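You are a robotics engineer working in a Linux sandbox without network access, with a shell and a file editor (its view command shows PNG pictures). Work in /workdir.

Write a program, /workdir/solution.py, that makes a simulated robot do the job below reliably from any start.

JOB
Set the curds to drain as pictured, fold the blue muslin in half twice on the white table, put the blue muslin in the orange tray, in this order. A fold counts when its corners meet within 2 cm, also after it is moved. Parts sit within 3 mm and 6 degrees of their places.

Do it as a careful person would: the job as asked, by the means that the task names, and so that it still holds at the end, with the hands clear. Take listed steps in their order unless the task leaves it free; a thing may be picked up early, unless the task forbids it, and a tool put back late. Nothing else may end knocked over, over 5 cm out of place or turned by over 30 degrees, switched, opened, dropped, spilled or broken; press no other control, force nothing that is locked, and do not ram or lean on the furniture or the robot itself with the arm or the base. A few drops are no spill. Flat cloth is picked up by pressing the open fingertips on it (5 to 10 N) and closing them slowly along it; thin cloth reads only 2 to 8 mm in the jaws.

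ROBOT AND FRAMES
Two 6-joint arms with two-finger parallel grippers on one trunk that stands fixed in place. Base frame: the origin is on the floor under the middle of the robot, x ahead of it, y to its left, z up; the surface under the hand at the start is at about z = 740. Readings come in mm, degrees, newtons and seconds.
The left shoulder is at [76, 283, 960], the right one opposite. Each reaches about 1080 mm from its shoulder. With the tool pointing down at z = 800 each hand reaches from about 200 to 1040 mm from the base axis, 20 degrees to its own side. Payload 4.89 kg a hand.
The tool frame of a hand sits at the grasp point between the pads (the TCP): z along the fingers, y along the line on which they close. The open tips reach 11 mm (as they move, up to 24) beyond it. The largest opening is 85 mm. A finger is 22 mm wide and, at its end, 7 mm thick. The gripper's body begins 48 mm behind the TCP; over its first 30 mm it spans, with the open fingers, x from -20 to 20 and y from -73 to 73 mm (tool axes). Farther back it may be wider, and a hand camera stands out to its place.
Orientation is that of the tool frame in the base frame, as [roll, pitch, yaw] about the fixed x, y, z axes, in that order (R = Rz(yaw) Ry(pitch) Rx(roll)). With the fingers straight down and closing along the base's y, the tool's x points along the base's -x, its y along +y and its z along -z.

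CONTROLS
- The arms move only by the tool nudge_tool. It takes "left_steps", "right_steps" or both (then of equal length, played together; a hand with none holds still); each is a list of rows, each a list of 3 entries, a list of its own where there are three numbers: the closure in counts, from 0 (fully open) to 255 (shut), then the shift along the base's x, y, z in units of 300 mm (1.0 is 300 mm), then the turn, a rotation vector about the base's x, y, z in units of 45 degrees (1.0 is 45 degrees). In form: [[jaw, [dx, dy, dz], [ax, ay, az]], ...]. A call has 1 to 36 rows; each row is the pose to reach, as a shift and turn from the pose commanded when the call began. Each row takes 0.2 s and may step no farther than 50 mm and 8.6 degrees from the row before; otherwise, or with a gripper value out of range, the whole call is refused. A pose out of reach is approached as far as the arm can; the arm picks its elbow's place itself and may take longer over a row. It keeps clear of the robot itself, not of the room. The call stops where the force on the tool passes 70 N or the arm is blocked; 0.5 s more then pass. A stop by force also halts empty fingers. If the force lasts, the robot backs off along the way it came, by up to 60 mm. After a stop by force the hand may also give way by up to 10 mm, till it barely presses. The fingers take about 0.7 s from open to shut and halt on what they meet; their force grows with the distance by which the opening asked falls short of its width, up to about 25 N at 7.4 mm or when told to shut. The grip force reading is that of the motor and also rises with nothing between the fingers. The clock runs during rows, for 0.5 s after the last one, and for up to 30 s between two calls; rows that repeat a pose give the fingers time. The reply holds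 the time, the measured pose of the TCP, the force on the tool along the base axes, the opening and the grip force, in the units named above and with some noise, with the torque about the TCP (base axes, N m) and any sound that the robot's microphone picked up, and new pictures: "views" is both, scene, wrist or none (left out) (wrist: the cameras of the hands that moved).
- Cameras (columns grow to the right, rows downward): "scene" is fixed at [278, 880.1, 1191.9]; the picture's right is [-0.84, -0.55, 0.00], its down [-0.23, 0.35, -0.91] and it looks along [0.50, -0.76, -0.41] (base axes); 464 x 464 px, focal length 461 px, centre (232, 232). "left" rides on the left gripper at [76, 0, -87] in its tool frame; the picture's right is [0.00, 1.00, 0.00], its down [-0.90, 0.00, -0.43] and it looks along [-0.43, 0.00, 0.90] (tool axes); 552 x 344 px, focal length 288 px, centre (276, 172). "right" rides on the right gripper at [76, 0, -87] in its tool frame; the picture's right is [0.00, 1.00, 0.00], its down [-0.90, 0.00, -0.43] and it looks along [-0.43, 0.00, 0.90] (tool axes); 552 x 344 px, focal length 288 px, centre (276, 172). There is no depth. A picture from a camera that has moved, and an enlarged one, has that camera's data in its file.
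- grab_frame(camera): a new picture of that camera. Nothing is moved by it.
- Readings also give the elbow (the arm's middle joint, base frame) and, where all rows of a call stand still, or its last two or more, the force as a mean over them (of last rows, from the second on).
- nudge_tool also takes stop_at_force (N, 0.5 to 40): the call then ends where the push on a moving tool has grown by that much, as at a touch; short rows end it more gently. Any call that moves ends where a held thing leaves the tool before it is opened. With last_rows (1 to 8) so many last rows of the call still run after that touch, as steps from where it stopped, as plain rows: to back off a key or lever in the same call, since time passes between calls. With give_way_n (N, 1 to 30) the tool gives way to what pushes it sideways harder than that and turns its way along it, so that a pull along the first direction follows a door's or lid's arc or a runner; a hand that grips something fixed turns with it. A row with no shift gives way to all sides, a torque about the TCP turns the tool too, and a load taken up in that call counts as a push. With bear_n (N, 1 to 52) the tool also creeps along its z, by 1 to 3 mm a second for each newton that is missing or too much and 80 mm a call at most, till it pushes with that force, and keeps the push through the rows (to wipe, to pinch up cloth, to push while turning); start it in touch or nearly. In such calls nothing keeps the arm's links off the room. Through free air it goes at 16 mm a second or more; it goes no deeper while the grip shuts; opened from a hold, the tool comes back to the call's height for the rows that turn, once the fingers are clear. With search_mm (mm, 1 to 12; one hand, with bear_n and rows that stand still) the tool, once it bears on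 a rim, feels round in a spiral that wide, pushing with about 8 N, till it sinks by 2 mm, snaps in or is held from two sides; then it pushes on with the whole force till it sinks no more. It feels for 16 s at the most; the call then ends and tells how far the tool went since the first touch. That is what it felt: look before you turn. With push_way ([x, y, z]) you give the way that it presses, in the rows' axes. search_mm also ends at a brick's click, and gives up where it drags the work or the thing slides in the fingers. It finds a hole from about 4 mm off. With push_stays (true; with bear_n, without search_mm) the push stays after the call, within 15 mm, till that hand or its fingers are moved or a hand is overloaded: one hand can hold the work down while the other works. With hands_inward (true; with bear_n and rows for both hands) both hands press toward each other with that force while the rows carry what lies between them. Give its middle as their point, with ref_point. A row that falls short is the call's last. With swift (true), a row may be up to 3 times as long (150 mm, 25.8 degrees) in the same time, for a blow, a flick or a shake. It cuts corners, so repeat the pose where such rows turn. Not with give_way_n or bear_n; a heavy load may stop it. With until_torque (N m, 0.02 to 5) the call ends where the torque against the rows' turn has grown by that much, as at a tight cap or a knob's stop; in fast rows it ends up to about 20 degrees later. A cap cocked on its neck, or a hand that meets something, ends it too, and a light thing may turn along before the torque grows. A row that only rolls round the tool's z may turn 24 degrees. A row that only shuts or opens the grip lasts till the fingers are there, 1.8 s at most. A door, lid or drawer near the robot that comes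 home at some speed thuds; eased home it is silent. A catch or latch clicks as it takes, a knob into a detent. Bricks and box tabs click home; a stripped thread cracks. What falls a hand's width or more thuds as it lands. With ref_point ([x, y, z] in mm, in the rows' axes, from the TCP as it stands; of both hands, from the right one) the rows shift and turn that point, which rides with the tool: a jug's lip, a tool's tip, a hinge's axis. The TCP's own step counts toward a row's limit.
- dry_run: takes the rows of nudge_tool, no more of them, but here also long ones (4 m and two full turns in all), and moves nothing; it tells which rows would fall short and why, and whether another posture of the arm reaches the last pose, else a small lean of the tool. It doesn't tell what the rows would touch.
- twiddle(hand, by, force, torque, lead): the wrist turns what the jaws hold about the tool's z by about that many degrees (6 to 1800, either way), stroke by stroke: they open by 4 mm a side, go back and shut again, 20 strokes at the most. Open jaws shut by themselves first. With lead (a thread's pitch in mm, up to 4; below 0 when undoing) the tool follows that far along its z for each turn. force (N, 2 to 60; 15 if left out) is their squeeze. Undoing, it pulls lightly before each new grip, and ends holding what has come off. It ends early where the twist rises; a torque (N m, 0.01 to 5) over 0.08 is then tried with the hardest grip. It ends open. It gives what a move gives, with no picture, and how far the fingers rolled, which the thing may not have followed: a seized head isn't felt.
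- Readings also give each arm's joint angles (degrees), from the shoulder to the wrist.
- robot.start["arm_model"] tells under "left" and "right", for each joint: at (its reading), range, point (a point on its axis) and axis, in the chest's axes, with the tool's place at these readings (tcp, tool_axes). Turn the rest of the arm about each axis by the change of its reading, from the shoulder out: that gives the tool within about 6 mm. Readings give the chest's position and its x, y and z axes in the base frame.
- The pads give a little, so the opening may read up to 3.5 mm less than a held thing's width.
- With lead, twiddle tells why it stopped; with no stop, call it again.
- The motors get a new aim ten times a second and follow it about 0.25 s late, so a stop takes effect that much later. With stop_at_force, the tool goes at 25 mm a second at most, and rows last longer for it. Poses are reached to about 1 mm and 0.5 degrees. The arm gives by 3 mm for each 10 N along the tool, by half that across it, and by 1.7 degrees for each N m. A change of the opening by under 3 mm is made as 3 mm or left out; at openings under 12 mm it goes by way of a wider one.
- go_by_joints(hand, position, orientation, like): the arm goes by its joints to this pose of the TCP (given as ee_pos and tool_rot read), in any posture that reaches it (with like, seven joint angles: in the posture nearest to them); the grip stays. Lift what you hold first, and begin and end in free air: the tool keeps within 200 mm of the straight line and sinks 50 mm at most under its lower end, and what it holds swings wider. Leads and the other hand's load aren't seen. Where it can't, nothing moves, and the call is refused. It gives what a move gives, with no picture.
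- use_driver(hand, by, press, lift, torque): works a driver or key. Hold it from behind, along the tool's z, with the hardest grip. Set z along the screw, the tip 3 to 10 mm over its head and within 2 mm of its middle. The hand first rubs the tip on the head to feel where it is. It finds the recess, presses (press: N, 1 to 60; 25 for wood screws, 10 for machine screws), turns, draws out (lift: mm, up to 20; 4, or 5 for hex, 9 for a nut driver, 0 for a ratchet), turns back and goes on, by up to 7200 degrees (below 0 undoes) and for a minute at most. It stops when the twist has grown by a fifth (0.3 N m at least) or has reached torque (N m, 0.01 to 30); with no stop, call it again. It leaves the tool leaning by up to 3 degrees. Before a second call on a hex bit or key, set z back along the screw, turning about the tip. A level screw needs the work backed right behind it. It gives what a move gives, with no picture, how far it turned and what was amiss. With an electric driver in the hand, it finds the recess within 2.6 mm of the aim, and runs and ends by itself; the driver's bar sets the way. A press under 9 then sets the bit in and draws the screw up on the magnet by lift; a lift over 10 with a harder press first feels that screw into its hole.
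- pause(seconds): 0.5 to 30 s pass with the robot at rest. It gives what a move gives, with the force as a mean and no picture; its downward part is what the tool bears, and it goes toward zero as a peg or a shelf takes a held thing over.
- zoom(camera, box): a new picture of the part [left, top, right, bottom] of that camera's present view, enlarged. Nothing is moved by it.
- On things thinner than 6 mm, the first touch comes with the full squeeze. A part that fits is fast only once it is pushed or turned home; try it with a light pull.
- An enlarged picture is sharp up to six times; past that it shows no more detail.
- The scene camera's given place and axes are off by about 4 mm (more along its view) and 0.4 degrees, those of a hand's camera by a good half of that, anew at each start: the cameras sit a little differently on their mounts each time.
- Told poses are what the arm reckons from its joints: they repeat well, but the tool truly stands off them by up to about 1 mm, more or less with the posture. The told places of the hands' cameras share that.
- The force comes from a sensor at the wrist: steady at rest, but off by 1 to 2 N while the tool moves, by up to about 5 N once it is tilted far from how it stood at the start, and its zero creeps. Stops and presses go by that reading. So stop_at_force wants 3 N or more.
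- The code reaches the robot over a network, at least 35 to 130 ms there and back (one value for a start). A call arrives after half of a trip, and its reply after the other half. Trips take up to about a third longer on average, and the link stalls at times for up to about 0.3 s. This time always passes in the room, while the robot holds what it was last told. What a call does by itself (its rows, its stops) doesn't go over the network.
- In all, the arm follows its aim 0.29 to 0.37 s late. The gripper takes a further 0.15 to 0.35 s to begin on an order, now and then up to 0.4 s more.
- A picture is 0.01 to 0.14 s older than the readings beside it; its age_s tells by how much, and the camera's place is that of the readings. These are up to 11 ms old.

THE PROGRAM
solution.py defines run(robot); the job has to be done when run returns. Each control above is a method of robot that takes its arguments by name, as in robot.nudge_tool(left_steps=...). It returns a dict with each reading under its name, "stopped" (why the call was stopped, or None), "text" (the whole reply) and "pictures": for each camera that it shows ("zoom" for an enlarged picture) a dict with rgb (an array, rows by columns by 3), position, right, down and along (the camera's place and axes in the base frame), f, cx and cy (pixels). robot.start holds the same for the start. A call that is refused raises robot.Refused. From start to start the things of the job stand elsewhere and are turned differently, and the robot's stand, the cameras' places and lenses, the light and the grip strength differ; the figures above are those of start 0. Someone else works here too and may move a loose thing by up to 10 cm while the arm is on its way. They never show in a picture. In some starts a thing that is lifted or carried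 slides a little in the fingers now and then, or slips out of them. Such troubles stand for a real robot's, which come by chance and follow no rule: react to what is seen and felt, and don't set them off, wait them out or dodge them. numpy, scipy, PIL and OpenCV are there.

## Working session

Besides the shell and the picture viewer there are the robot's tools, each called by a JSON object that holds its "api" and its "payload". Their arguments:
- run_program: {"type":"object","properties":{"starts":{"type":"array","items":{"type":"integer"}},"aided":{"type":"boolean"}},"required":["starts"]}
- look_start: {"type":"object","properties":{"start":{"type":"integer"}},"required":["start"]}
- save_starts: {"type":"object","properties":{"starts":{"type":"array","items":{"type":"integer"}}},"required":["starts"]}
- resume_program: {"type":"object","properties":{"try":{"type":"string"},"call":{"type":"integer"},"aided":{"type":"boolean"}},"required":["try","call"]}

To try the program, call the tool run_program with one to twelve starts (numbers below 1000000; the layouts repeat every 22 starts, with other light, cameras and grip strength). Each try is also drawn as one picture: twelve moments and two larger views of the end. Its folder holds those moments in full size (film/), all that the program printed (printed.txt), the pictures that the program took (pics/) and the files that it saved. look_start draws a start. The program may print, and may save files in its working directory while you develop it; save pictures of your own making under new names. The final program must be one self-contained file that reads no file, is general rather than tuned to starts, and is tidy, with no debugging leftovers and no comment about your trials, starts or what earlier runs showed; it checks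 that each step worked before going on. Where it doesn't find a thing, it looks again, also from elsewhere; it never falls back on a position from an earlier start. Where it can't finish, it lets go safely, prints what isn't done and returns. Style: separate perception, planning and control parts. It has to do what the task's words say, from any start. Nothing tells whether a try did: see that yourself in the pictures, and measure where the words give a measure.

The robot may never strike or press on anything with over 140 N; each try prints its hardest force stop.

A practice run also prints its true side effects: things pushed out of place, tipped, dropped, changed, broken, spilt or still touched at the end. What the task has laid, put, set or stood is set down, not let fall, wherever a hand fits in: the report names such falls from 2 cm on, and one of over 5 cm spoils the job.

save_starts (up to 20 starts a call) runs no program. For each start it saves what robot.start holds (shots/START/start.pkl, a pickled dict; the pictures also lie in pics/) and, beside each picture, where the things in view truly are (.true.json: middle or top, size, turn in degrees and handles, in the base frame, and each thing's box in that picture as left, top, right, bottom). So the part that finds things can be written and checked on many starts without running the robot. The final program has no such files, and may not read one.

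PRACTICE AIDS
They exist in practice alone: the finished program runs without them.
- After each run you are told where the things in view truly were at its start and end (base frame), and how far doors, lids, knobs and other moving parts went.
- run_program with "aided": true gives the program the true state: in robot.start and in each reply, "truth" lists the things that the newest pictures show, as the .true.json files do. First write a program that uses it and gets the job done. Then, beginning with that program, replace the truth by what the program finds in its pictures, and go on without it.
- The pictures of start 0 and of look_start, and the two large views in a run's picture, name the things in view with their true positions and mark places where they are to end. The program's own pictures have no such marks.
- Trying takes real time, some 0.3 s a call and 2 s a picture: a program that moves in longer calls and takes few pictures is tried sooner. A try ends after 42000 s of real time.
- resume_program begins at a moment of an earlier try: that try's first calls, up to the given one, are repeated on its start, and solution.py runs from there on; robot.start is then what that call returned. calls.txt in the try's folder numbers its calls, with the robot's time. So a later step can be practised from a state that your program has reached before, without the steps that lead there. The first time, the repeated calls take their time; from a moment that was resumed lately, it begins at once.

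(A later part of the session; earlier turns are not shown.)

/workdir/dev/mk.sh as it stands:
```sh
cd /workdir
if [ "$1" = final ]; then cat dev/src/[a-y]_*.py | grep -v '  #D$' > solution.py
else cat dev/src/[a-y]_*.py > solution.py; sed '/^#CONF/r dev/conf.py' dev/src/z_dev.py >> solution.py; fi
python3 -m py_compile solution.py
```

```bash
cd /workdir; cat dev/src/e_control.py dev/src/f_press.py
```

```text
# ------------------------------------------------------------------- control

PINCH_FORCE = 7.0
PARKED = {"left": Pose(vec(600, 250, 1000), tool(), 85.0), "right": Pose(vec(620, -480, 1000), tool(), 85.0)}


def counts(opening):
    return float(np.clip((85.1 - opening) * 3.0, 0, 255))


class Hands:
    """Moves the two hands through poses and takes pictures with their cameras."""

    def __init__(self, robot):
        self.robot = robot
        self.state = robot.start
        self.asked = {hand: self.opening(hand) for hand in SIDE}
        self.mount = {hand: np.zeros(7) for hand in SIDE}

    def pose(self, hand):
        rotation = Rotation.from_euler("xyz", self.state[hand + "_tool_rot"], degrees=True).as_matrix()
        return Pose(np.array(self.state[hand + "_ee_pos"], float), rotation)

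    def opening(self, hand):
        return self.state[hand + "_grip_width"]

    def fill_in(self, ways, step):
        """Cuts the hands' ways into rows that are short enough and take the same time for both hands."""
        rows = {hand: [self.pose(hand)._replace(opening=self.asked[hand])] for hand in ways}
        for targets in zip(*ways.values()):
            legs = [(rows[hand][-1], target) for hand, target in zip(ways, targets)]
            turns = [Rotation.from_matrix(b.rotation @ a.rotation.T).as_rotvec(degrees=True) for a, b in legs]
            count = max([1] + [math.ceil(np.linalg.norm(b.position - a.position) / step - 0.05) for a, b in legs]
                        + [math.ceil(np.linalg.norm(spin) / 8) for spin in turns])
            for hand, (a, b), spin in zip(ways, legs, turns):
                opening = a.opening if b.opening is None else b.opening
                rows[hand] += [Pose(a.position + (b.position - a.position) * k, turn(spin, k) @ a.rotation,
                                    a.opening + (opening - a.opening) * k) for k in np.arange(1, count + 1) / count]
        return {hand: poses[1:] for hand, poses in rows.items()}

    def send(self, rows, **options):
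        steps = {}
        for hand, poses in rows.items():
            now = self.pose(hand)
            steps[hand + "_steps"] = [
                [round(counts(pose.opening)), ((pose.position - now.position) / 300).tolist(),
                 (Rotation.from_matrix(pose.rotation @ now.rotation.T).as_rotvec(degrees=True) / 45).tolist()]
                for pose in poses]
            self.asked[hand] = poses[-1].opening
        try:
            self.state = self.robot.nudge_tool(**steps, **options)
        except self.robot.Refused as refusal:
            return f"a move was refused: {refusal}"
        return self.state["stopped"]

    def attempt(self, ways, step=45.0, hold=0, **options):
        """Runs the hands through their ways. Returns why they were stopped, or None."""
        rows = {hand: poses + poses[-1:] * hold for hand, poses in self.fill_in(ways, step).items()}
        total = len(next(iter(rows.values())))
        size = math.ceil(total / math.ceil(total / 36))
        for first in range(0, total, size):
            part = {hand: poses[first:first + size] for hand, poses in rows.items()}
            stopped = self.send(part, **options)
            if stopped:
                return stopped
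            for hand, poses in part.items():
                if np.linalg.norm(self.pose(hand).position - poses[-1].position) > 20 and "bear_n" not in options:
                    return f"the {hand} hand fell short"
        return None

    def move(self, ways, step=45.0, hold=0):
        """Runs the hands through their ways, which have to be free."""
        stopped = self.attempt(ways, step, hold)
        if stopped:
            raise Mishap(stopped)

    def travel(self, hand, target, safe=920.0):
        """Takes an empty hand to a pose, over everything that stands on the table."""
        here = self.pose(hand)
        low, high = (level(pose.position, max(pose.position[2], safe)) for pose in (here, target))
        halfway = tool((yaw_of(here.rotation) + yaw_of(target.rotation)) / 2)
        way = [here._replace(position=low)] if here.position[2] < safe - 5 else []
        if abs(yaw_of(here.rotation) - yaw_of(target.rotation)) > 120:
            way.append(Pose((low + high) / 2 - 40 * X, halfway))
        if target.position[2] < safe - 5:
            way.append(target._replace(position=high))
        self.move({hand: way + [target]}, hold=1)

    def set_opening(self, hand, opening):
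        return self.attempt({hand: [self.pose(hand)._replace(opening=opening)]}, hold=1)

    def shut(self, hand, **options):
        """Shuts the fingers; cloth that gives way between them can end that early."""
        for _ in range(3):
            if not self.attempt({hand: [self.pose(hand)._replace(opening=0.0)]}, hold=2, **options):
                return

    def pinch(self, drifts):
        """Presses the open fingertips on cloth and closes them slowly, while each hand shifts by its drift."""
        self.attempt({hand: [self.pose(hand)] for hand in drifts}, hold=4, bear_n=PINCH_FORCE)
        count = round(max(map(self.opening, drifts)) / 3.4)
        ways = {}
        for hand, drift in drifts.items():
            here = self.pose(hand)
            openings = self.opening(hand) * (1 - np.arange(1, count + 2) / count)
            ways[hand] = [Pose(here.position + drift * min(1.0, k / count), here.rotation, max(0.0, opening))
                          for k, opening in enumerate(openings)]
        if self.attempt(ways, bear_n=PINCH_FORCE):
            for hand in drifts:
                self.shut(hand, bear_n=PINCH_FORCE)

    def shift(self, hand, by, step=45.0):
        pose = self.pose(hand)
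        self.move({hand: [Pose(pose.position + by, pose.rotation)]}, step)

    def stand_clear(self):
        """Sets down what is still held, opens the fingers and draws both hands back and up."""
        closed = {hand: self.pose(hand) for hand in SIDE if self.opening(hand) < 12}
        if closed:
            drop = max(0.0, min(pose.position[2] for pose in closed.values()) - TABLE - 60)
            self.attempt({hand: [Pose(pose.position - drop * Z, pose.rotation)] for hand, pose in closed.items()},
                         5.0, stop_at_force=8)
        for hand in SIDE:
            if self.pose(hand).position[2] < 950 or hand in closed:
                self.set_opening(hand, min(85.0, self.opening(hand) + 20))
                here = self.pose(hand)
                self.attempt({hand: [Pose(here.position - 50 * here.rotation[:, 2], here.rotation)]}, 25.0)
                place = self.pose(hand).position
                self.attempt({hand: [Pose(level(place, max(place[2], 960)), tool(yaw_of(here.rotation)))]}, 25.0)

    def look(self, hand):
        picture = self.robot.grab_frame(camera=hand)["pictures"][hand]
        return View(picture, self.opening(hand), self.mount[hand])

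    def enlarge(self, hand, view, points):
        """An enlarged picture of the part of the present view that holds the points."""
        size = vec(*view.rgb.shape[1::-1])
        pixels = view.project(points)
        half = size / 2 * np.clip(((np.ptp(pixels, axis=0) + 16) / size).max(), 1 / 6, 1)
        middle = np.clip((pixels.min(0) + pixels.max(0)) / 2, half, size - half)
        box = [int(value) for value in (*(middle - half), *(middle + half))]
        picture = self.robot.zoom(camera=hand, box=box)["pictures"]["zoom"]
        return View(picture, self.opening(hand), self.mount[hand])


# ------------------------------------------------------- the job: curd press

def hull(shape, foot):
    rim = foot + circle(8) * (shape.radius + 5)
    return np.vstack([rim + shape.low * Z, rim + shape.high * Z])


class Press:
    """Builds the curd press with the left hand: moulds, followers, bar, weights."""

    VIEWPOINTS = ((vec(780, 400, 1035), -90), (vec(780, 230, 1035), -90), (vec(780, 250, 1035), 90))
    OTHER_VIEWPOINTS = ((vec(780, 60, 1035), 90), (vec(660, 250, 1035), 0), (vec(780, 100, 1035), -90))
    AREA = (vec(830, 250, TABLE), 290.0)

    def __init__(self, hands):
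        self.hands = hands
        self.rings = {}
        self.loose = []
        self.placed = []
        self.views = []

    def view_from(self, position, rotation):
        self.hands.travel("left", Pose(position, rotation, 85.0), 895.0)
        return self.hands.look("left")

    def survey(self, viewpoints):
        return [self.view_from(position, tool(yaw)) for position, yaw in viewpoints]

    def close_up(self, view, shape, foot):
        """An enlarged view of a shape and the exact place of its foot (None if it does not fit)."""
        close = self.hands.enlarge("left", view, hull(shape, foot))
        return close, refine_round(close, shape, foot)

    def locate_rings(self, views):
        """Finds the plate's rings and, by seeing them from three sides, the camera's true place."""
        more = (self.view_from(position, tool(yaw)) for position, yaw in self.OTHER_VIEWPOINTS)
        rough = next(filter(None, (find_plate(view, *self.AREA) for view in itertools.chain(views, more))), None)
        if not rough:
            raise Trouble("the plate with the rings was not found")
        middle = np.mean(list(rough.values()), axis=0)
        sightings = []
        for yaw, back, z in ((90, -15, 900), (0, 45, 930), (-90, -15, 900)):
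            view = self.view_from(level(middle - toward(yaw) * back, z), tool(yaw))
            for colour in COLOURS:
                for foot, _ in find_round([view], RING[colour], rough[colour], 12, 1.5, 0.3)[:1]:
                    close, foot = self.close_up(view, RING[colour], foot)
                    if foot is not None:
                        sightings.append((close, colour, foot))
        self.hands.mount["left"], self.rings = calibrate(sightings)

    def take_stock(self, views):
        for view in views:
            view.remount(self.hands.mount["left"])
        self.views = views
        self.loose = [part for kind in KINDS for part in find_parts(views, kind, *self.AREA)
                      if all(apart(part.foot, other.foot) > 45 for other in self.placed)]

    def goals(self):
        """Every part's place, in the order of the leaflet."""
        row = sorted(self.rings.values(), key=lambda ring: -ring[0])
        places = [(colour + " mould", self.rings[colour]) for colour in COLOURS]
        places += [("follower", ring) for ring in row] + [("bar", row[1])] + [("weight", ring) for ring in row]
        return [Part(kind, level(ring, KINDS[kind].seat), heading(row[0] - row[2])) for kind, ring in places]

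    def posts(self, but):
        rings = sorted(self.rings.values(), key=lambda ring: ring[0])
        plate = [Post(ring, 34.0, TABLE + 20) for ring in rings]
        plate += [Post(place, 44.0, TABLE + 8) for place in np.linspace(rings[0], rings[2], 9)]
        return plate + [post for part in self.loose + self.placed if part is not but for post in posts_of(part)]

    def sharpen(self, view, part):
        """The part with its exact place, or None."""
        if part.kind != "bar":
            foot = self.close_up(view, KINDS[part.kind].outline, part.foot)[1]
            return None if foot is None else part._replace(foot=foot)
        holes = [self.close_up(view, BAR_HOLE, part.foot + toward(part.direction) * PITCH * k)[1] for k in (-1, 0, 1)]
        if any(hole is None for hole in holes):
            return None
        return Part("bar", holes[1], heading(holes[2] - holes[0]))

    def sight(self, goal):
        """Goes over the loose part that is nearest to the goal and measures it from there."""
        stock = [part for part in self.loose if part.kind == goal.kind]
        if not stock:
            raise Mishap(f"no {goal.kind} is in sight")
        known = min(stock, key=lambda part: apart(part.foot, goal.foot))
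        grasp = choose_grasp(known, goal, self.posts(known))
        pose = Hold.meant(goal.kind, grasp.lean).pose_for(known.foot + HOVER * Z, grasp.pick_yaw)
        if goal.kind == "bar":
            pose = at_tips("left", known.foot + 140 * Z, tool(grasp.pick_yaw))
        view = self.view_from(*pose[:2])
        seen = [part for part in find_parts([view], goal.kind, known.foot, 20, 1.5) if apart(part.foot, known.foot) < 12]
        part = self.sharpen(view, seen[0]) if seen else None
        if part is None:
            raise Mishap(f"the {goal.kind} is not where it was")
        self.loose = [part if other is known else other for other in self.loose]
        return part, choose_grasp(part, goal, self.posts(part)) if goal.kind == "bar" else grasp

    def holds(self, kind):
        return abs(self.hands.opening("left") - KINDS[kind].width + 0.5) < 3.5

    def seat_in_hand(self, kind, meant):
        """How the part sits in the fingers, as `measure_held` tells it."""
        if not self.holds(kind):
            raise Mishap(f"the {kind} is not in the fingers")
        view = self.hands.look("left")
        foot, frame = meant.part_at(self.hands.pose("left"))
        if kind != "bar":
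            view = self.hands.enlarge("left", view, foot + held_edges(kind)[:, :3] * 1.25 @ frame - 10 * frame[2])
        seat, match = measure_held(view, kind, foot, frame)
        KEEP("held " + kind, view, self.hands, foot, frame); print("HELD", kind, seat, round(match, 2))  #D
        return seat if match > 0.25 else None

    def take(self, part, grasp):
        """Grips the part where it stands. Returns what the camera reads for a part that sits as meant."""
        hands, spec, meant = self.hands, KINDS[part.kind], Hold.meant(part.kind, grasp.lean)
        pick = meant.pose_for(part.foot, grasp.pick_yaw, spec.width + 2 * FINGER_GAP)
        hands.move({"left": [pick._replace(position=pick.position + rise * Z) for rise in (70, 35)]})
        if hands.attempt({"left": [pick]}, 5.0, stop_at_force=6) and hands.pose("left").position[2] > pick.position[2] + 4:
            raise Mishap(f"the fingers met something on their way to the {part.kind}")
        hands.set_opening("left", spec.width - 10)
        seat = self.seat_in_hand(part.kind, meant)
        return seat if seat is not None and np.all(np.abs(seat) < vec(3, 4.5, 3)) else np.zeros(3)

    def lower(self, hold, foot, yaw):
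        """Lowers the held part till it rests. Returns how high its foot then is over `foot`."""
        self.hands.attempt({"left": [hold.pose_for(foot - 14 * Z, yaw)]}, 2.2, stop_at_force=8)
        return hold.part_at(self.hands.pose("left"))[0][2] - foot[2]

    def insert(self, goal, grasp, zero):
        """Lowers the held part into its place; where it catches on the rim, feels round for the way in."""
        hands, kind, yaw = self.hands, goal.kind, grasp.place_yaw
        meant, entry = Hold.meant(kind, grasp.lean), KINDS[kind].entry
        hold = meant
        for attempt in range(3):
            seat = self.seat_in_hand(kind, meant)
            if seat is not None:
                seat = seat - zero
                hold = meant.slid(kind, seat * (np.abs(seat) > (vec(1.5, 0, 3) if attempt == 0 else vec(0, 0, 2))))
            hands.move({"left": [hold.pose_for(level(goal.foot, entry + 7), yaw)]}, 20.0, hold=1)
            height = self.lower(hold, goal.foot, yaw)
            print("DEPTH", kind, round(height, 1))  #D
            if height > 4.5 and attempt > 0 and self.holds(kind):
                hands.attempt({"left": [hands.pose("left")]}, hold=2, bear_n=9, search_mm=5, push_way=[0, 0, -1])
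                height = self.lower(hold, level(hold.part_at(hands.pose("left"))[0], goal.foot[2]), yaw)
                print("DEPTH2", kind, round(height, 1))  #D
            if not self.holds(kind):
                raise Mishap(f"the {kind} left the fingers")
            if abs(height) <= 4.5:
                return
            hands.shift("left", (entry + 14 - goal.foot[2] - height) * Z, 10.0)
        raise Mishap(f"the {kind} does not go into its place")

    def let_go(self, kind):
        hands = self.hands
        hands.set_opening("left", max(KINDS[kind].width, hands.opening("left")) + 8)
        here = hands.pose("left")
        clear = here.position + 60 * Z
        back = clear + 50 * Z - 25 * toward(yaw_of(here.rotation))
        hands.move({"left": [Pose(clear, here.rotation), Pose(back, here.rotation, 85.0)]}, 35.0, hold=1)

    def put_back(self, part, grasp):
        """Returns a held part to the spot that it was taken from."""
        hold = Hold.meant(part.kind, grasp.lean)
        foot, yaws = hold.part_at(self.hands.pose("left"))[0], (yaw_of(self.hands.pose("left").rotation), grasp.pick_yaw)
        self.hands.attempt({"left": carry_way(part.kind, hold, foot, part.foot + 22 * Z, yaws, self.posts(part))}, 30.0)
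        self.lower(hold, part.foot, grasp.pick_yaw)

    def is_filled(self, goal):
        poses = [Hold.meant(goal.kind, 12).pose_for(goal.foot + 110 * Z - 25 * toward(yaw), yaw) for yaw in (0, -45)]
        verdicts = (shows_in_place(self.view_from(*pose[:2]), goal) for pose in poses)
        return all(verdicts) if goal.kind in TOPPLING else any(verdicts)

    def look_at_stray(self, middle, axis):
        """Views of a stray part from one of its ends and from its side."""
        along = (heading(axis) + 90) % 180 - 90
        for yaw in (along, along - math.copysign(90, along)):
            tips = np.minimum(level(middle, 885) - 60 * toward(yaw), self.AREA[0] + vec(110, 250, 200))
            yield self.view_from(*at_tips("left", tips, tool(yaw, 15))[:2])

    def locate_stray(self, goal, fussy):
        """The foot and the axes of a part for this goal that does not stand upright on the table, or None.
        When fussy, one that seems to stand there counts too."""
        kind, ring = goal.kind, RING.get(KINDS[goal.kind].outline.colour)
        homes = [part.foot for part in self.placed if part.kind == kind]
        alike = [(cylinders_of(kind), foot) for foot in homes]
        if ring:
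            alike.append((((ring.radius, ring.low, ring.high),), self.rings[ring.colour]))

        def astray(foot, frame):
            standing = frame[2, 2] > 0.992 and foot[2] < TABLE + 6
            return (fussy or not standing) and all(np.linalg.norm(foot - home) > 12 for home in homes)

        for near in find_strays(self.views, kind, alike, goal.foot)[:2 if ring else 5]:
            stray = measure_stray(self.views, kind, alike, near)
            if stray and astray(*stray):
                middle = stray[0] + 30 * stray[1][2]
                stray = measure_stray(self.views[:3] + list(self.look_at_stray(middle, stray[1][2])), kind, alike, middle)
            if stray and astray(*stray):
                return stray
        return None

    def set_upright(self, kind, foot, frame):
        """Stands a part that has toppled, or is perched on something, on a free spot of the table."""
        hands = self.hands
        self.loose = [part for part in self.loose if part.kind != kind or apart(part.foot, foot + 20 * frame[2]) > 30]
        posts = self.posts(None)
        spot, safe = free_spot(posts, self.AREA[0] + vec(-30, 80, 0)), passing_height(posts)
        plan = plan_righting(kind, foot, frame, spot, posts)
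        print("RIGHT", foot + 30 * frame[2], frame[2] * 100, spot, plan and [(p.position, yaw_of(p.rotation), p.rotation[:, 2] * 100) for p in plan])  #D
        if not plan:
            raise Mishap(f"there is no room to grip the stray {kind}")
        pick, place = plan
        hands.travel("left", pick._replace(position=pick.position - STANDOFF * pick.rotation[:, 2]), safe)
        try:
            hands.attempt({"left": [pick]}, 5.0, stop_at_force=6)
            hands.set_opening("left", KINDS[kind].width - 10)
            if not self.holds(kind):
                raise Mishap(f"the stray {kind} is not in the fingers")
            hands.travel("left", place._replace(position=place.position + 15 * Z), safe)
        finally:
            if self.holds(kind):
                hands.attempt({"left": [hands.pose("left")._replace(position=level(hands.pose("left").position, TABLE + 15))]},
                              2.2, stop_at_force=5)
            hands.set_opening("left", max(KINDS[kind].width, hands.opening("left")) + 14)
            hands.shift("left", -STANDOFF * hands.pose("left").rotation[:, 2], 10.0)
        self.loose.append(Part(kind, spot, 0.0))

    def transfer(self, goal):
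        """One try at bringing a part to its place."""
        part, grasp = self.sight(goal)
        print("PART", part, grasp)  #D
        try:
            zero = self.take(part, grasp)
            above = level(goal.foot, KINDS[goal.kind].entry + OVER_THINGS)
            way = carry_way(goal.kind, Hold.meant(goal.kind, grasp.lean), part.foot, above, grasp[:2], self.posts(part))
            self.hands.move({"left": way}, 30.0, hold=1)
            self.insert(goal, grasp, zero)
        except Mishap:
            if self.holds(goal.kind):
                self.put_back(part, grasp)
            raise
        finally:
            self.let_go(goal.kind)
        view = self.hands.look("left")
        KEEP("check " + goal.kind, view, self.hands, tuple(goal))  #D
        if not shows_in_place(view, goal):
            raise Mishap(f"the {goal.kind} does not show in its place")
        self.loose = [other for other in self.loose if other is not part]

    def fill(self, goal):
        for attempt in range(7):
            try:
                stray = attempt > 0 and goal.kind in TOPPLING and self.locate_stray(goal, attempt > 3)
                if stray:
                    self.set_upright(goal.kind, *stray)
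                self.transfer(goal)
                self.placed.append(goal)
                return
            except Mishap as mishap:
                print(f"Trying again: {mishap}")
            filled = self.is_filled(goal)
            if filled:
                self.placed.append(goal)
            self.take_stock(self.survey(self.VIEWPOINTS + (self.OTHER_VIEWPOINTS if attempt > 0 else ())))
            if filled:
                return
        raise Trouble(f"a {goal.kind} could not be put in its place")

    def build(self):
        views = self.survey(self.VIEWPOINTS)
        self.locate_rings(views)
        self.take_stock(views)
        print("RINGS", self.rings, self.hands.mount["left"], len(self.loose))  #D
        for goal in self.goals():
            self.fill(goal)
```

```bash
cd /workdir; cat dev/src/d_sheet.py dev/src/g_muslin.py dev/src/y_run.py dev/src/z_dev.py
```

```text
def at_tips(hand, tips, rotation, opening=None):
    """The pose with the nearly shut fingertips at `tips`, leaning outward as far as the arm's reach needs."""
    sideways = np.cross(unit(level(tips - SHOULDERS[hand], 0)), Z)
    for lean in range(45):
        leaning = turn(sideways, lean) @ rotation
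        pose = Pose(tips - SHUT_TIPS * leaning[:, 2], leaning, opening)
        if spare_reach(hand, pose.position, leaning) > 10:
            break
    return pose


def clamp_tool(roll, lean=CLAMP_LEAN, bearing=0.0):
    """Fingers pointing onto the table from outside its edge; with a roll of 90 either way they close up and down."""
    return turn(Z, bearing) @ turn(Y, -lean) @ tool(roll)


def fold_arc(start, end):
    """The way of a corner that is folded over; it comes down early, so that the inner layer gets no slack."""
    return [start + (end - start) * share + Z * rise * apart(start, end) for share, rise, _ in FOLD_ARC]


def midline(outline):
    """The ends of the line along which a flat cloth folds corner on corner, the left one first."""
    corners = corners_of(outline, box_of(outline).yaw)
    across = unit(unit(corners[3] - corners[1]) + unit(corners[0] - corners[2]))
    offsets = outline - corners.mean(0)
    along = offsets[np.abs(offsets @ np.cross(across, Z)) < 10] @ across
    return [corners.mean(0) + across * end for end in (along.max(), along.min())]


def near_corner(outline, side):
    """The corner that just encloses all layers at the near left (side 1) or near right (side -1) of a folded cloth."""
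    near = outline[np.linalg.norm(outline - corners_of(outline)[0 if side > 0 else 1], axis=1) < 22]
    return vec(near[:, 0].min(), side * (side * near[:, 1]).max(), 0)


def crease_corner(outline, inset):
    """The point of a folded cloth's left edge that lies `inset` from its crease; all in the edge's frame."""
    from_left = outline[:, 1].max() - outline[:, 1]
    x = outline[(from_left > 20) & (from_left < 50), 0].max() - inset
    return vec(x, outline[np.abs(outline[:, 0] - x) < 10, 1].max(), 0)


def plan_flip(outline):
    """How the left end of a folded cloth is laid on its right end; all in the edge's frame.

    The corner is raised first, so that the cloth's edge rides up between the fingers that pinch it by the crease.
    """
    near_left, near_right = near_corner(outline, 1), near_corner(outline, -1)

    def opposite(point):
        return vec(point[0] + near_right[0] - near_left[0], near_left[1] + near_right[1] - point[1], 0)

    corner, spot = vec(-3, near_left[1] - 16, 1), crease_corner(outline, 20)
    crease = spot - (EDGE_OPENING - EDGE_GAP) * Y
    corner_way = [corner + vec(16, -30, 62)] + fold_arc(corner, opposite(corner) + vec(2, -4, 16))[1:]
    return Flip(corner, spot, corner_way, fold_arc(crease - 7 * X, opposite(crease) + vec(-4, 3, 14)))


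def laying_way(tray):
    """Poses that lay the folded cloth, hanging by its four corners, squarely into the tray, and poses that leave it.

    It is clamped askew to its diagonal and hangs so, which the course and the hand's yaw make up for.
    """
    diagonal = min(tray.yaw + 45 + 90 * np.arange(-3, 2), key=lambda course: abs(course + 116))
    end, course = level(tray.centre, TABLE) + 68 * toward(diagonal), diagonal - 14

    def pose(run, rise, lean):
        return at_tips("right", end + toward(course) * run + rise * Z, turn(toward(course + 90), lean) @ tool(course + 78))

    laying = ((-190, 225, 0), (-180, 185, 2), (-114, 120, 11), (-43, 60, 22), (0, 10, 28))
    leaving = ((12, 24, 28), (36, 50, 28), (30, 120, 0))
    return [pose(*row) for row in laying], [pose(*row) for row in leaving]


def lies_within(outline, tray):
    return np.abs((outline - tray.centre) @ turn(Z, tray.yaw))[:, :2].max() < TRAY_SIDE / 2 + 8


# ----------------------------------------------------------- the job: muslin

class Muslin:
    """Folds the muslin twice, with its corners over the table's edge where they can be clamped, and stows it."""

    CLOTH_AREAS = (vec(830, -120, TABLE), vec(800, 20, TABLE), vec(760, -200, TABLE))
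    TRAY_AREAS = (vec(860, -440, TABLE), vec(800, -300, TABLE), vec(760, -540, TABLE), vec(940, -400, TABLE))
    # The heading of the right hand's fingers when they clamp all four corners.
    BEARING = 25.0

    def __init__(self, hands):
        self.hands = hands
        self.edge = None
        self.side = None
        self.outline = None

    def from_edge(self, points):
        return (points - self.edge.origin) @ turn(Z, self.edge.yaw)

    def in_base(self, point):
        return self.edge.origin + turn(Z, self.edge.yaw) @ point

    def pose(self, hand, tips, rotation, opening=None):
        """The pose for fingertips and an orientation that are given in the frame of the table's edge."""
        return at_tips(hand, self.in_base(tips), turn(Z, self.edge.yaw) @ rotation, opening)

    def view_from(self, hand, tips, yaw, opening=85.0):
        self.hands.travel(hand, at_tips(hand, tips, tool(yaw), opening), 880.0)
        return self.hands.look(hand)

    def holds(self, *hands):
        return all(0.9 < self.hands.opening(hand) < 12 for hand in hands)

    def find_flat(self):
        """The outline of the open cloth in the frame of the table's edge, which is measured with it."""
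        areas = list(self.CLOTH_AREAS)
        for _ in range(5):
            area = areas.pop(0) if areas else area
            views = [self.view_from("left", area + offset, -90) for offset in (vec(-110, 100, 260), vec(-80, -40, 255))]
            outline, whole = find_patch(views, "blue", level(area, TABLE + 1), 330)
            for view in views: KEEP("flat", view, self.hands)  #D
            if outline is None:
                continue
            self.edge = find_table_edge(views, vec(outline[:, 0].min(), area[1], TABLE))
            if whole and self.edge:
                return self.from_edge(outline) * vec(1, 1, 0)
            areas.insert(0, level(box_of(outline).centre, TABLE))
        raise Trouble("the muslin was not found")

    def find_folded(self, along):
        """The outline of the cloth at the table's edge, in the edge's frame."""
        for x, rise in ((25, 260), (25, 320), (-30, 320)):
            view = self.view_from("left", self.in_base(vec(x, along, rise)), self.edge.yaw)
            outline, whole = find_patch([view], "blue", self.in_base(vec(80, along, 3)), 330)
            KEEP("folded", view, self.hands)  #D
            if whole:
                return self.from_edge(outline) * vec(1, 1, 0)
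        raise Trouble("the muslin is not where it was laid")

    def find_tray(self, areas):
        """Looks for the tray from its side, where the cloth that hangs from the right hand does not hide it."""
        areas, yaw = list(areas), self.BEARING - 90
        for _ in range(8):
            if not areas:
                break
            area = areas.pop(0)
            view = self.view_from("right", level(area, TABLE + 310) - 215 * X, yaw, None)
            tray = find_tray(view, area, 280)
            KEEP("tray", view, self.hands)  #D
            if tray and apart(tray.centre, area) < 45:
                return tray
            if tray:
                areas.insert(0, tray.centre)
        raise Trouble("the tray was not found")

    def pinch_midline(self):
        """Pinches the open cloth at both ends of its middle line. Returns the two places in the edge's frame."""
        hands = self.hands
        for _ in range(3):
            hands.travel("right", PARKED["right"])
            left, right = midline(self.find_flat())
            self.side, across = apart(left, right), unit(left - right)
            spots = {"left": left - 6 * across, "right": right + 6 * across}
            print("FLAT", self.edge, spots)  #D

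            def over(rise):
                return {hand: self.pose(hand, spot + rise * Z, tool(heading(across)), 35.0) for hand, spot in spots.items()}

            for hand, pose in over(150).items():
                hands.travel(hand, pose)
            hands.move({hand: [over(rise)[hand] for rise in (45, 12, 4)] for hand in spots}, hold=1)
            hands.pinch({hand: np.zeros(3) for hand in spots})
            if self.holds(*spots):
                return spots
            print("Trying again: the muslin is not in both hands")
            hands.move({hand: [over(rise)[hand] for rise in (1, 20, 150)] for hand in spots}, 25.0)
        raise Trouble("the muslin could not be pinched up")

    def fold_once(self, limit):
        """Lifts the cloth by its middle line and draws it over the table's edge, its middle no farther left than `limit`."""
        hands = self.hands
        spots = self.pinch_midline()
        middle, span = (spots["left"] + spots["right"]) / 2, spots["left"] - spots["right"]
        half = np.linalg.norm(span) / 2 - 1
        along = min(middle[1], self.from_edge(limit)[1])
        end = self.side / 2 - 35

        def both(places, step, yaw=89.0, lean=0.0, opening=None, hold=0):
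            hands.move({hand: [self.pose(hand, place + toward(yaw) * half * SIDE[hand], turn(Y, lean) @ tool(yaw), opening)
                               for place in places] for hand in SIDE}, step, hold)

        both([middle + 30 * Z, middle + 160 * Z], 18.0, heading(span), hold=2)
        NOTE("lift", hands)  #D
        both([vec(x, along, z) for x, z in ((-43, 160), (-43, 60), (-3, 40))], 25.0)
        both([vec(end - 40, along, 25), vec(end, along, 12)], 25.0, lean=30.0)
        NOTE("lay", hands)  #D
        both([vec(end, along, 12)], 25.0, lean=30.0, opening=30.0, hold=1)
        both([vec(end + x, along, z) for x, z in ((8, 12), (45, 12), (50, 30), (20, 140))], 30.0)
        NOTE("fold1", hands)  #D
        hands.move({"left": [self.pose("left", vec(55, along + 170, 200), tool(40), 85.0)] * 2,
                    "right": [self.pose("right", vec(35, along - 220, 170), tool(90)),
                              self.pose("right", vec(-60, along - 140, 120), clamp_tool(90, 40), 40.0)]})
        self.outline = self.find_folded(along + 40)
        print("FOLD1", corners_of(self.outline)[:, :2].ravel(), box_of(self.outline))  #D
        if np.abs(box_of(self.outline).size - vec(self.side / 2, self.side) - 6).max() > 20:
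            raise Trouble("the first fold came out askew")

    def clamp(self, tips, roll, bearing, opening):
        """Shuts the right hand on the corners that stand out over the table's edge."""
        rotation, inward = clamp_tool(roll, bearing=bearing), toward(bearing)
        for deeper in (0.0, 3.0):
            way = [self.pose("right", tips + inward * x + z * Z, rotation, opening) for x, z in ((-48, -2), (deeper, -1))]
            self.hands.move({"right": way}, 35.0, hold=1)
            self.hands.move({"right": [self.pose("right", tips + inward * deeper, rotation)]})
            self.hands.shut("right")
            if self.holds("right"):
                return
            print("Trying again: the muslin's corners are not in the hand")
            self.hands.set_opening("right", opening)
        raise Trouble("the muslin's corners could not be clamped")

    def lift_end(self, spot, ways):
        """Pinches both layers at the raised left edge, the outer finger doing all the closing, and starts on the ways."""
        hands = self.hands
        for gap in (EDGE_GAP, EDGE_GAP - 3, EDGE_GAP + 3):
            hands.move({"right": ways["right"][:1]}, 25.0)
            above = spot + (gap - EDGE_OPENING / 2) * Y
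            hands.move({"left": [self.pose("left", above + z * Z, tool(), EDGE_OPENING) for z in (130, 14, 4)]}, hold=1)
            hands.pinch({"left": -(EDGE_OPENING / 2 + 2) * toward(self.edge.yaw + 90)})
            NOTE("pinchB", hands)  #D
            if self.holds("left"):
                hands.attempt(ways, 22.0, hold=2)
            if self.holds("left"):
                return
            print("Trying again: the muslin's crease is not in the hand")
            hands.set_opening("left", 30.0)
            hands.shift("left", 50 * Z)
        raise Trouble("the muslin's crease could not be pinched up")

    def lay_end(self, ways):
        """Follows the ways to their end. The corner alone draws the cloth on if the crease slips out."""
        hands = self.hands
        if hands.attempt(ways, 22.0, hold=1):
            if not self.holds("right"):
                raise Trouble("the muslin's corner left the fingers")
            print("LOST")  #D
            passed = sum(pose.position[1] > hands.pose("right").position[1] for pose in ways["right"][:-1])
            hands.move({hand: way[passed:] for hand, way in ways.items()}, 22.0, hold=1)

    def release_end(self, corner, crease):
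        """Lets the crease go and strokes it flat, then draws the clamp off the corner."""
        hands, swept = self.hands, crease + vec(4, -34, 3)
        hands.set_opening("left", 18.0)
        hands.move({"left": [self.pose("left", tips, tool()) for tips in (swept, swept + 45 * Z)]}, 15.0)
        hands.move({"left": [self.pose("left", vec(70, corner[1] + 160, 190), tool(), 85.0)]}, 35.0)
        hands.set_opening("right", 16.0)
        NOTE("open", hands)  #D
        hands.move({"right": [self.pose("right", corner + vec(x, 0, z), clamp_tool(-90), opening)
                              for x, z, opening in ((-15, -2, None), (-50, -4, None), (-58, -14, 45.0))]}, 25.0)

    def fold_again(self):
        """Takes the left end of the folded cloth in both hands and lays it on the right end."""
        hands, flip = self.hands, plan_flip(self.outline)
        left = [self.pose("left", tips, tool()) for tips in flip.crease_way]
        right = [self.pose("right", tips, clamp_tool(roll)) for tips, (_, _, roll) in zip(flip.corner_way, FOLD_ARC)]
        hands.move({"right": [self.pose("right", flip.corner + vec(-50, 0, 40), clamp_tool(90), 50.0)]}, 40.0)
        self.clamp(flip.corner, 90, 0, 50.0)
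        NOTE("clampA", hands)  #D
        self.lift_end(flip.spot, {"left": left[:4], "right": right[:4]})
        self.lay_end({"left": left[4:], "right": right[4:]})
        NOTE("arc", hands)  #D
        self.release_end(flip.corner_way[-1], flip.crease_way[-1])
        self.outline = self.find_folded(flip.corner_way[-1][1] + 88)
        NOTE("fold2", hands)  #D
        print("FOLD2", corners_of(self.outline)[:, :2].ravel(), box_of(self.outline))  #D
        if not self.is_quartered(self.outline):
            raise Trouble("the second fold came out askew")

    def is_quartered(self, outline):
        return np.abs(box_of(outline).size - self.side / 2 - 4).max() < 32

    def lift_by_corners(self):
        """Clamps the four corners of the folded cloth and lifts it till it hangs."""
        corner = vec(-3 - 11 * toward(self.BEARING)[1], near_corner(self.outline, -1)[1] + 22, 1)
        self.clamp(corner, -90, self.BEARING, 60.0)
        NOTE("clamp4", self.hands)  #D
        lift = ((0, 20, 51), (15, 80, 30), (50, 160, 12), (90, 225, 0))
        self.hands.move({"right": [self.pose("right", corner + toward(45) * run + rise * Z, clamp_tool(-90, lean, self.BEARING))
                                   for run, rise, lean in lift]}, 25.0)

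    def stow(self):
        """Lays the folded cloth in the tray and looks whether it lies there, still folded."""
        hands, areas = self.hands, self.TRAY_AREAS
        hands.travel("left", PARKED["left"])
        self.lift_by_corners()
        for _ in range(3):
            tray = self.find_tray(areas)
            laying, leaving = laying_way(tray)
            hands.move({"right": laying[:1]}, 25.0, hold=2)
            if shows_tray(hands.look("right"), tray):
                break
            areas = (tray.centre,) + self.TRAY_AREAS
        NOTE("hang", hands)  #D
        if not self.holds("right"):
            raise Trouble("the muslin left the fingers")
        hands.move({"right": laying[1:]}, 22.0)
        NOTE("laid", hands)  #D
        hands.set_opening("right", 14.0)
        NOTE("gape", hands)  #D
        hands.move({"right": leaving}, 30.0)
        view = self.view_from("right", level(tray.centre - 70 * X, TABLE + 270), 0)
        KEEP("end", view, hands)  #D
        NOTE("end", hands)  #D
        outline, whole = find_patch([view], "blue", level(tray.centre, TABLE + TRAY_FLOOR + 4), 200)
        print("END", whole and (box_of(outline), lies_within(outline, find_tray(view, tray.centre, 200) or tray)))  #D
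        if not whole or not lies_within(outline, find_tray(view, tray.centre, 200) or tray):
            raise Trouble("the muslin does not lie wholly in the tray")
        if not self.is_quartered(outline):
            raise Trouble("the muslin came open in the tray")


def run(robot):
    hands = Hands(robot)
    press, muslin = Press(hands), Muslin(hands)
    steps = [("setting the curds to drain", press.build),
             ("the muslin's first fold", lambda: muslin.fold_once(press.rings["green"] - 230 * Y)),
             ("the muslin's second fold", muslin.fold_again),
             ("putting the muslin in the tray", muslin.stow)]
    if MODE == "fold": del steps[3:]  #D
    if MODE in ("cloth", "fold"): steps[0] = ("", lambda: press.locate_rings(press.survey(press.VIEWPOINTS[1:2])))  #D
    if MODE == "press": del steps[1:]  #D
    try:
        hands.travel("right", PARKED["right"])
        while steps:
            steps[0][1]()
            del steps[0]
        print("The job is done.")
    except Trouble as trouble:
        print(f"Not done: {', '.join(name for name, _ in steps)}; {trouble}.")
    finally:
        hands.stand_clear()
import json, pickle, traceback
np.set_printoptions(precision=1, suppress=True, linewidth=200)
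LOG = open('log.txt', 'w'); REC = []; TRUTH = [None]
def print(*a):
    LOG.write(' '.join(str(x) for x in a) + '\n'); LOG.flush()
def KEEP(tag, view, hands, *more):
    REC.append(dict(tag=tag, pic=dict(rgb=view.rgb.astype(np.uint8), position=view.told_origin, right=view.told_axes[0], down=view.told_axes[1], along=view.told_axes[2], f=view.told_focal, cx=view.centre[0], cy=view.centre[1]), opening=view.opening, mount=dict(hands.mount), pose={h: tuple(hands.pose(h)[:2]) for h in SIDE}, truth=TRUTH[0], more=more))
    print('KEEP', len(REC) - 1, tag)
class Spy:
    def __init__(s, robot):
        s.robot = robot; s.start = robot.start; s.Refused = robot.Refused; s.known = []; s.n = 0; s.cloth = None; s.see(robot.start, True)
    def see(s, r, quiet=False):
        T = r.get('truth') or []
        if T: TRUTH[0] = T
        for t in T:
            if t['name'] == 'blue muslin':
                C = np.array(t['own_corners'])
                if s.cloth is None or np.abs(C - s.cloth).max() > 3:
                    s.cloth = C; print('   CLOTH', C.astype(int).tolist(), t['top_z'], t['lies_open'])
            elif 'centre' in t:
                key = (t['name'], t['centre'], t['tilt'])
                if key not in s.known:
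                    s.known.append(key)
                    if not quiet: print('   T', t['name'], [int(x) for x in t['centre']], t['yaw'], 'tilt', t['tilt'])
    def __getattr__(s, name):
        def call(**kw):
            r = getattr(s.robot, name)(**kw); s.n += 1
            if name in ('nudge_tool', 'pause'):
                for h in ('left', 'right'):
                    if h + '_steps' in kw:
                        print('#%d' % s.n, r['time'], h, r[h + '_ee_pos'], r[h + '_tool_rot'], 'F', r[h + '_force'], 'w', r[h + '_grip_width'], r[h + '_grasp_force'], (r['stopped'] or '')[:60], r.get('sound', ''))
            s.see(r); return r
        return call
def NOTE(tag, hands):
    t = [t for t in hands.state.get('truth', []) if t['name'] == 'blue muslin']
    if t: print('NOTE', tag, json.dumps([t[0]['own_corners'], t[0]['top_z'], [hands.state[h + '_grip_width'] for h in SIDE], [hands.state[h + '_grasp_force'] for h in SIDE]]))
def PEEK(hands, tag, half):
    robot = hands.robot; pic = robot.start['pictures'].get('scene') or robot.grab_frame(camera='scene')['pictures']['scene']
    pose = hands.pose('right'); P = pose.position + 24 * pose.rotation[:, 2]
    P = P - 100 * Z if tag == 'hang' else level(P + (70 * X if tag == 'end' else 0), 755)
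    u, v = View(pic, 85).project(P); w = max(39, half * pic['f'] / np.linalg.norm(P - pic['position']))
    u = np.clip(u, w, 464 - w); v = np.clip(v, w, 464 - w); print('PEEK', tag)
    robot.cloth = None
    r = robot.zoom(camera='scene', box=[int(u - w), int(v - w), int(u + w), int(v + w)])
    KEEP('peek ' + tag, View(r['pictures']['zoom'], 85), hands)
def GLANCE(hands, tag):
    r = hands.robot.zoom(camera='left', box=[176, 130, 376, 290])
    KEEP('g ' + tag, View(r['pictures']['zoom'], hands.opening('left')), hands)
def ZOOM(hands, tag, cam, P, half):
    robot = hands.robot; pose = hands.pose(cam); o = pose.position + pose.rotation @ vec(76, 0, -87)
    A = np.array([[0, 1, 0], [-0.9, 0, -0.43], [-0.43, 0, 0.9]]) @ pose.rotation.T; d = A @ (P - o); u, w = vec(276, 172) + 288 * d[:2] / d[2]; W, H = 552, 344
    r = half * 288 / np.linalg.norm(d); rx = min(max(r, W / 12), W / 2); ry = rx * H / W
    u = np.clip(u, rx, W - rx); w = np.clip(w, ry, H - ry)
    KEEP('z ' + tag + ' ' + cam, View(robot.zoom(camera=cam, box=[int(u - rx), int(w - ry), int(u + rx), int(w + ry)])['pictures']['zoom'], 85), hands)
STARTS={(606,349):0,(642,390):1,(623,270):2,(690,405):3,(687,326):4,(560,331):5,(376,645):6,(515,328):7,(675,423):8,(369,643):9,(652,351):10,(619,328):11}
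#CONF
_run = run
def run(robot):
    p = robot.start['left_ee_pos']; v = VARIANTS.get(STARTS.get((int(p[0]), int(p[1]))), {}); TUNE.update(v); print('VAR', {k: (x[5][1] if k == 'arc' else x) for k, x in v.items()})
    try: _run(Spy(robot))
    except Exception: print(traceback.format_exc())
    pickle.dump(REC, open('rec.pkl', 'wb'))
```

```bash
cd /workdir; cp dev/conf_drop2.py dev/conf.py; sh dev/mk.sh; tail -5 solution.py
```

```text
def run(robot):
    p = robot.start['left_ee_pos']; v = VARIANTS.get(STARTS.get((int(p[0]), int(p[1]))), {}); TUNE.update(v); print('VAR', {k: (x[5][1] if k == 'arc' else x) for k, x in v.items()})
    try: _run(Spy(robot))
    except Exception: print(traceback.format_exc())
    pickle.dump(REC, open('rec.pkl', 'wb'))
```

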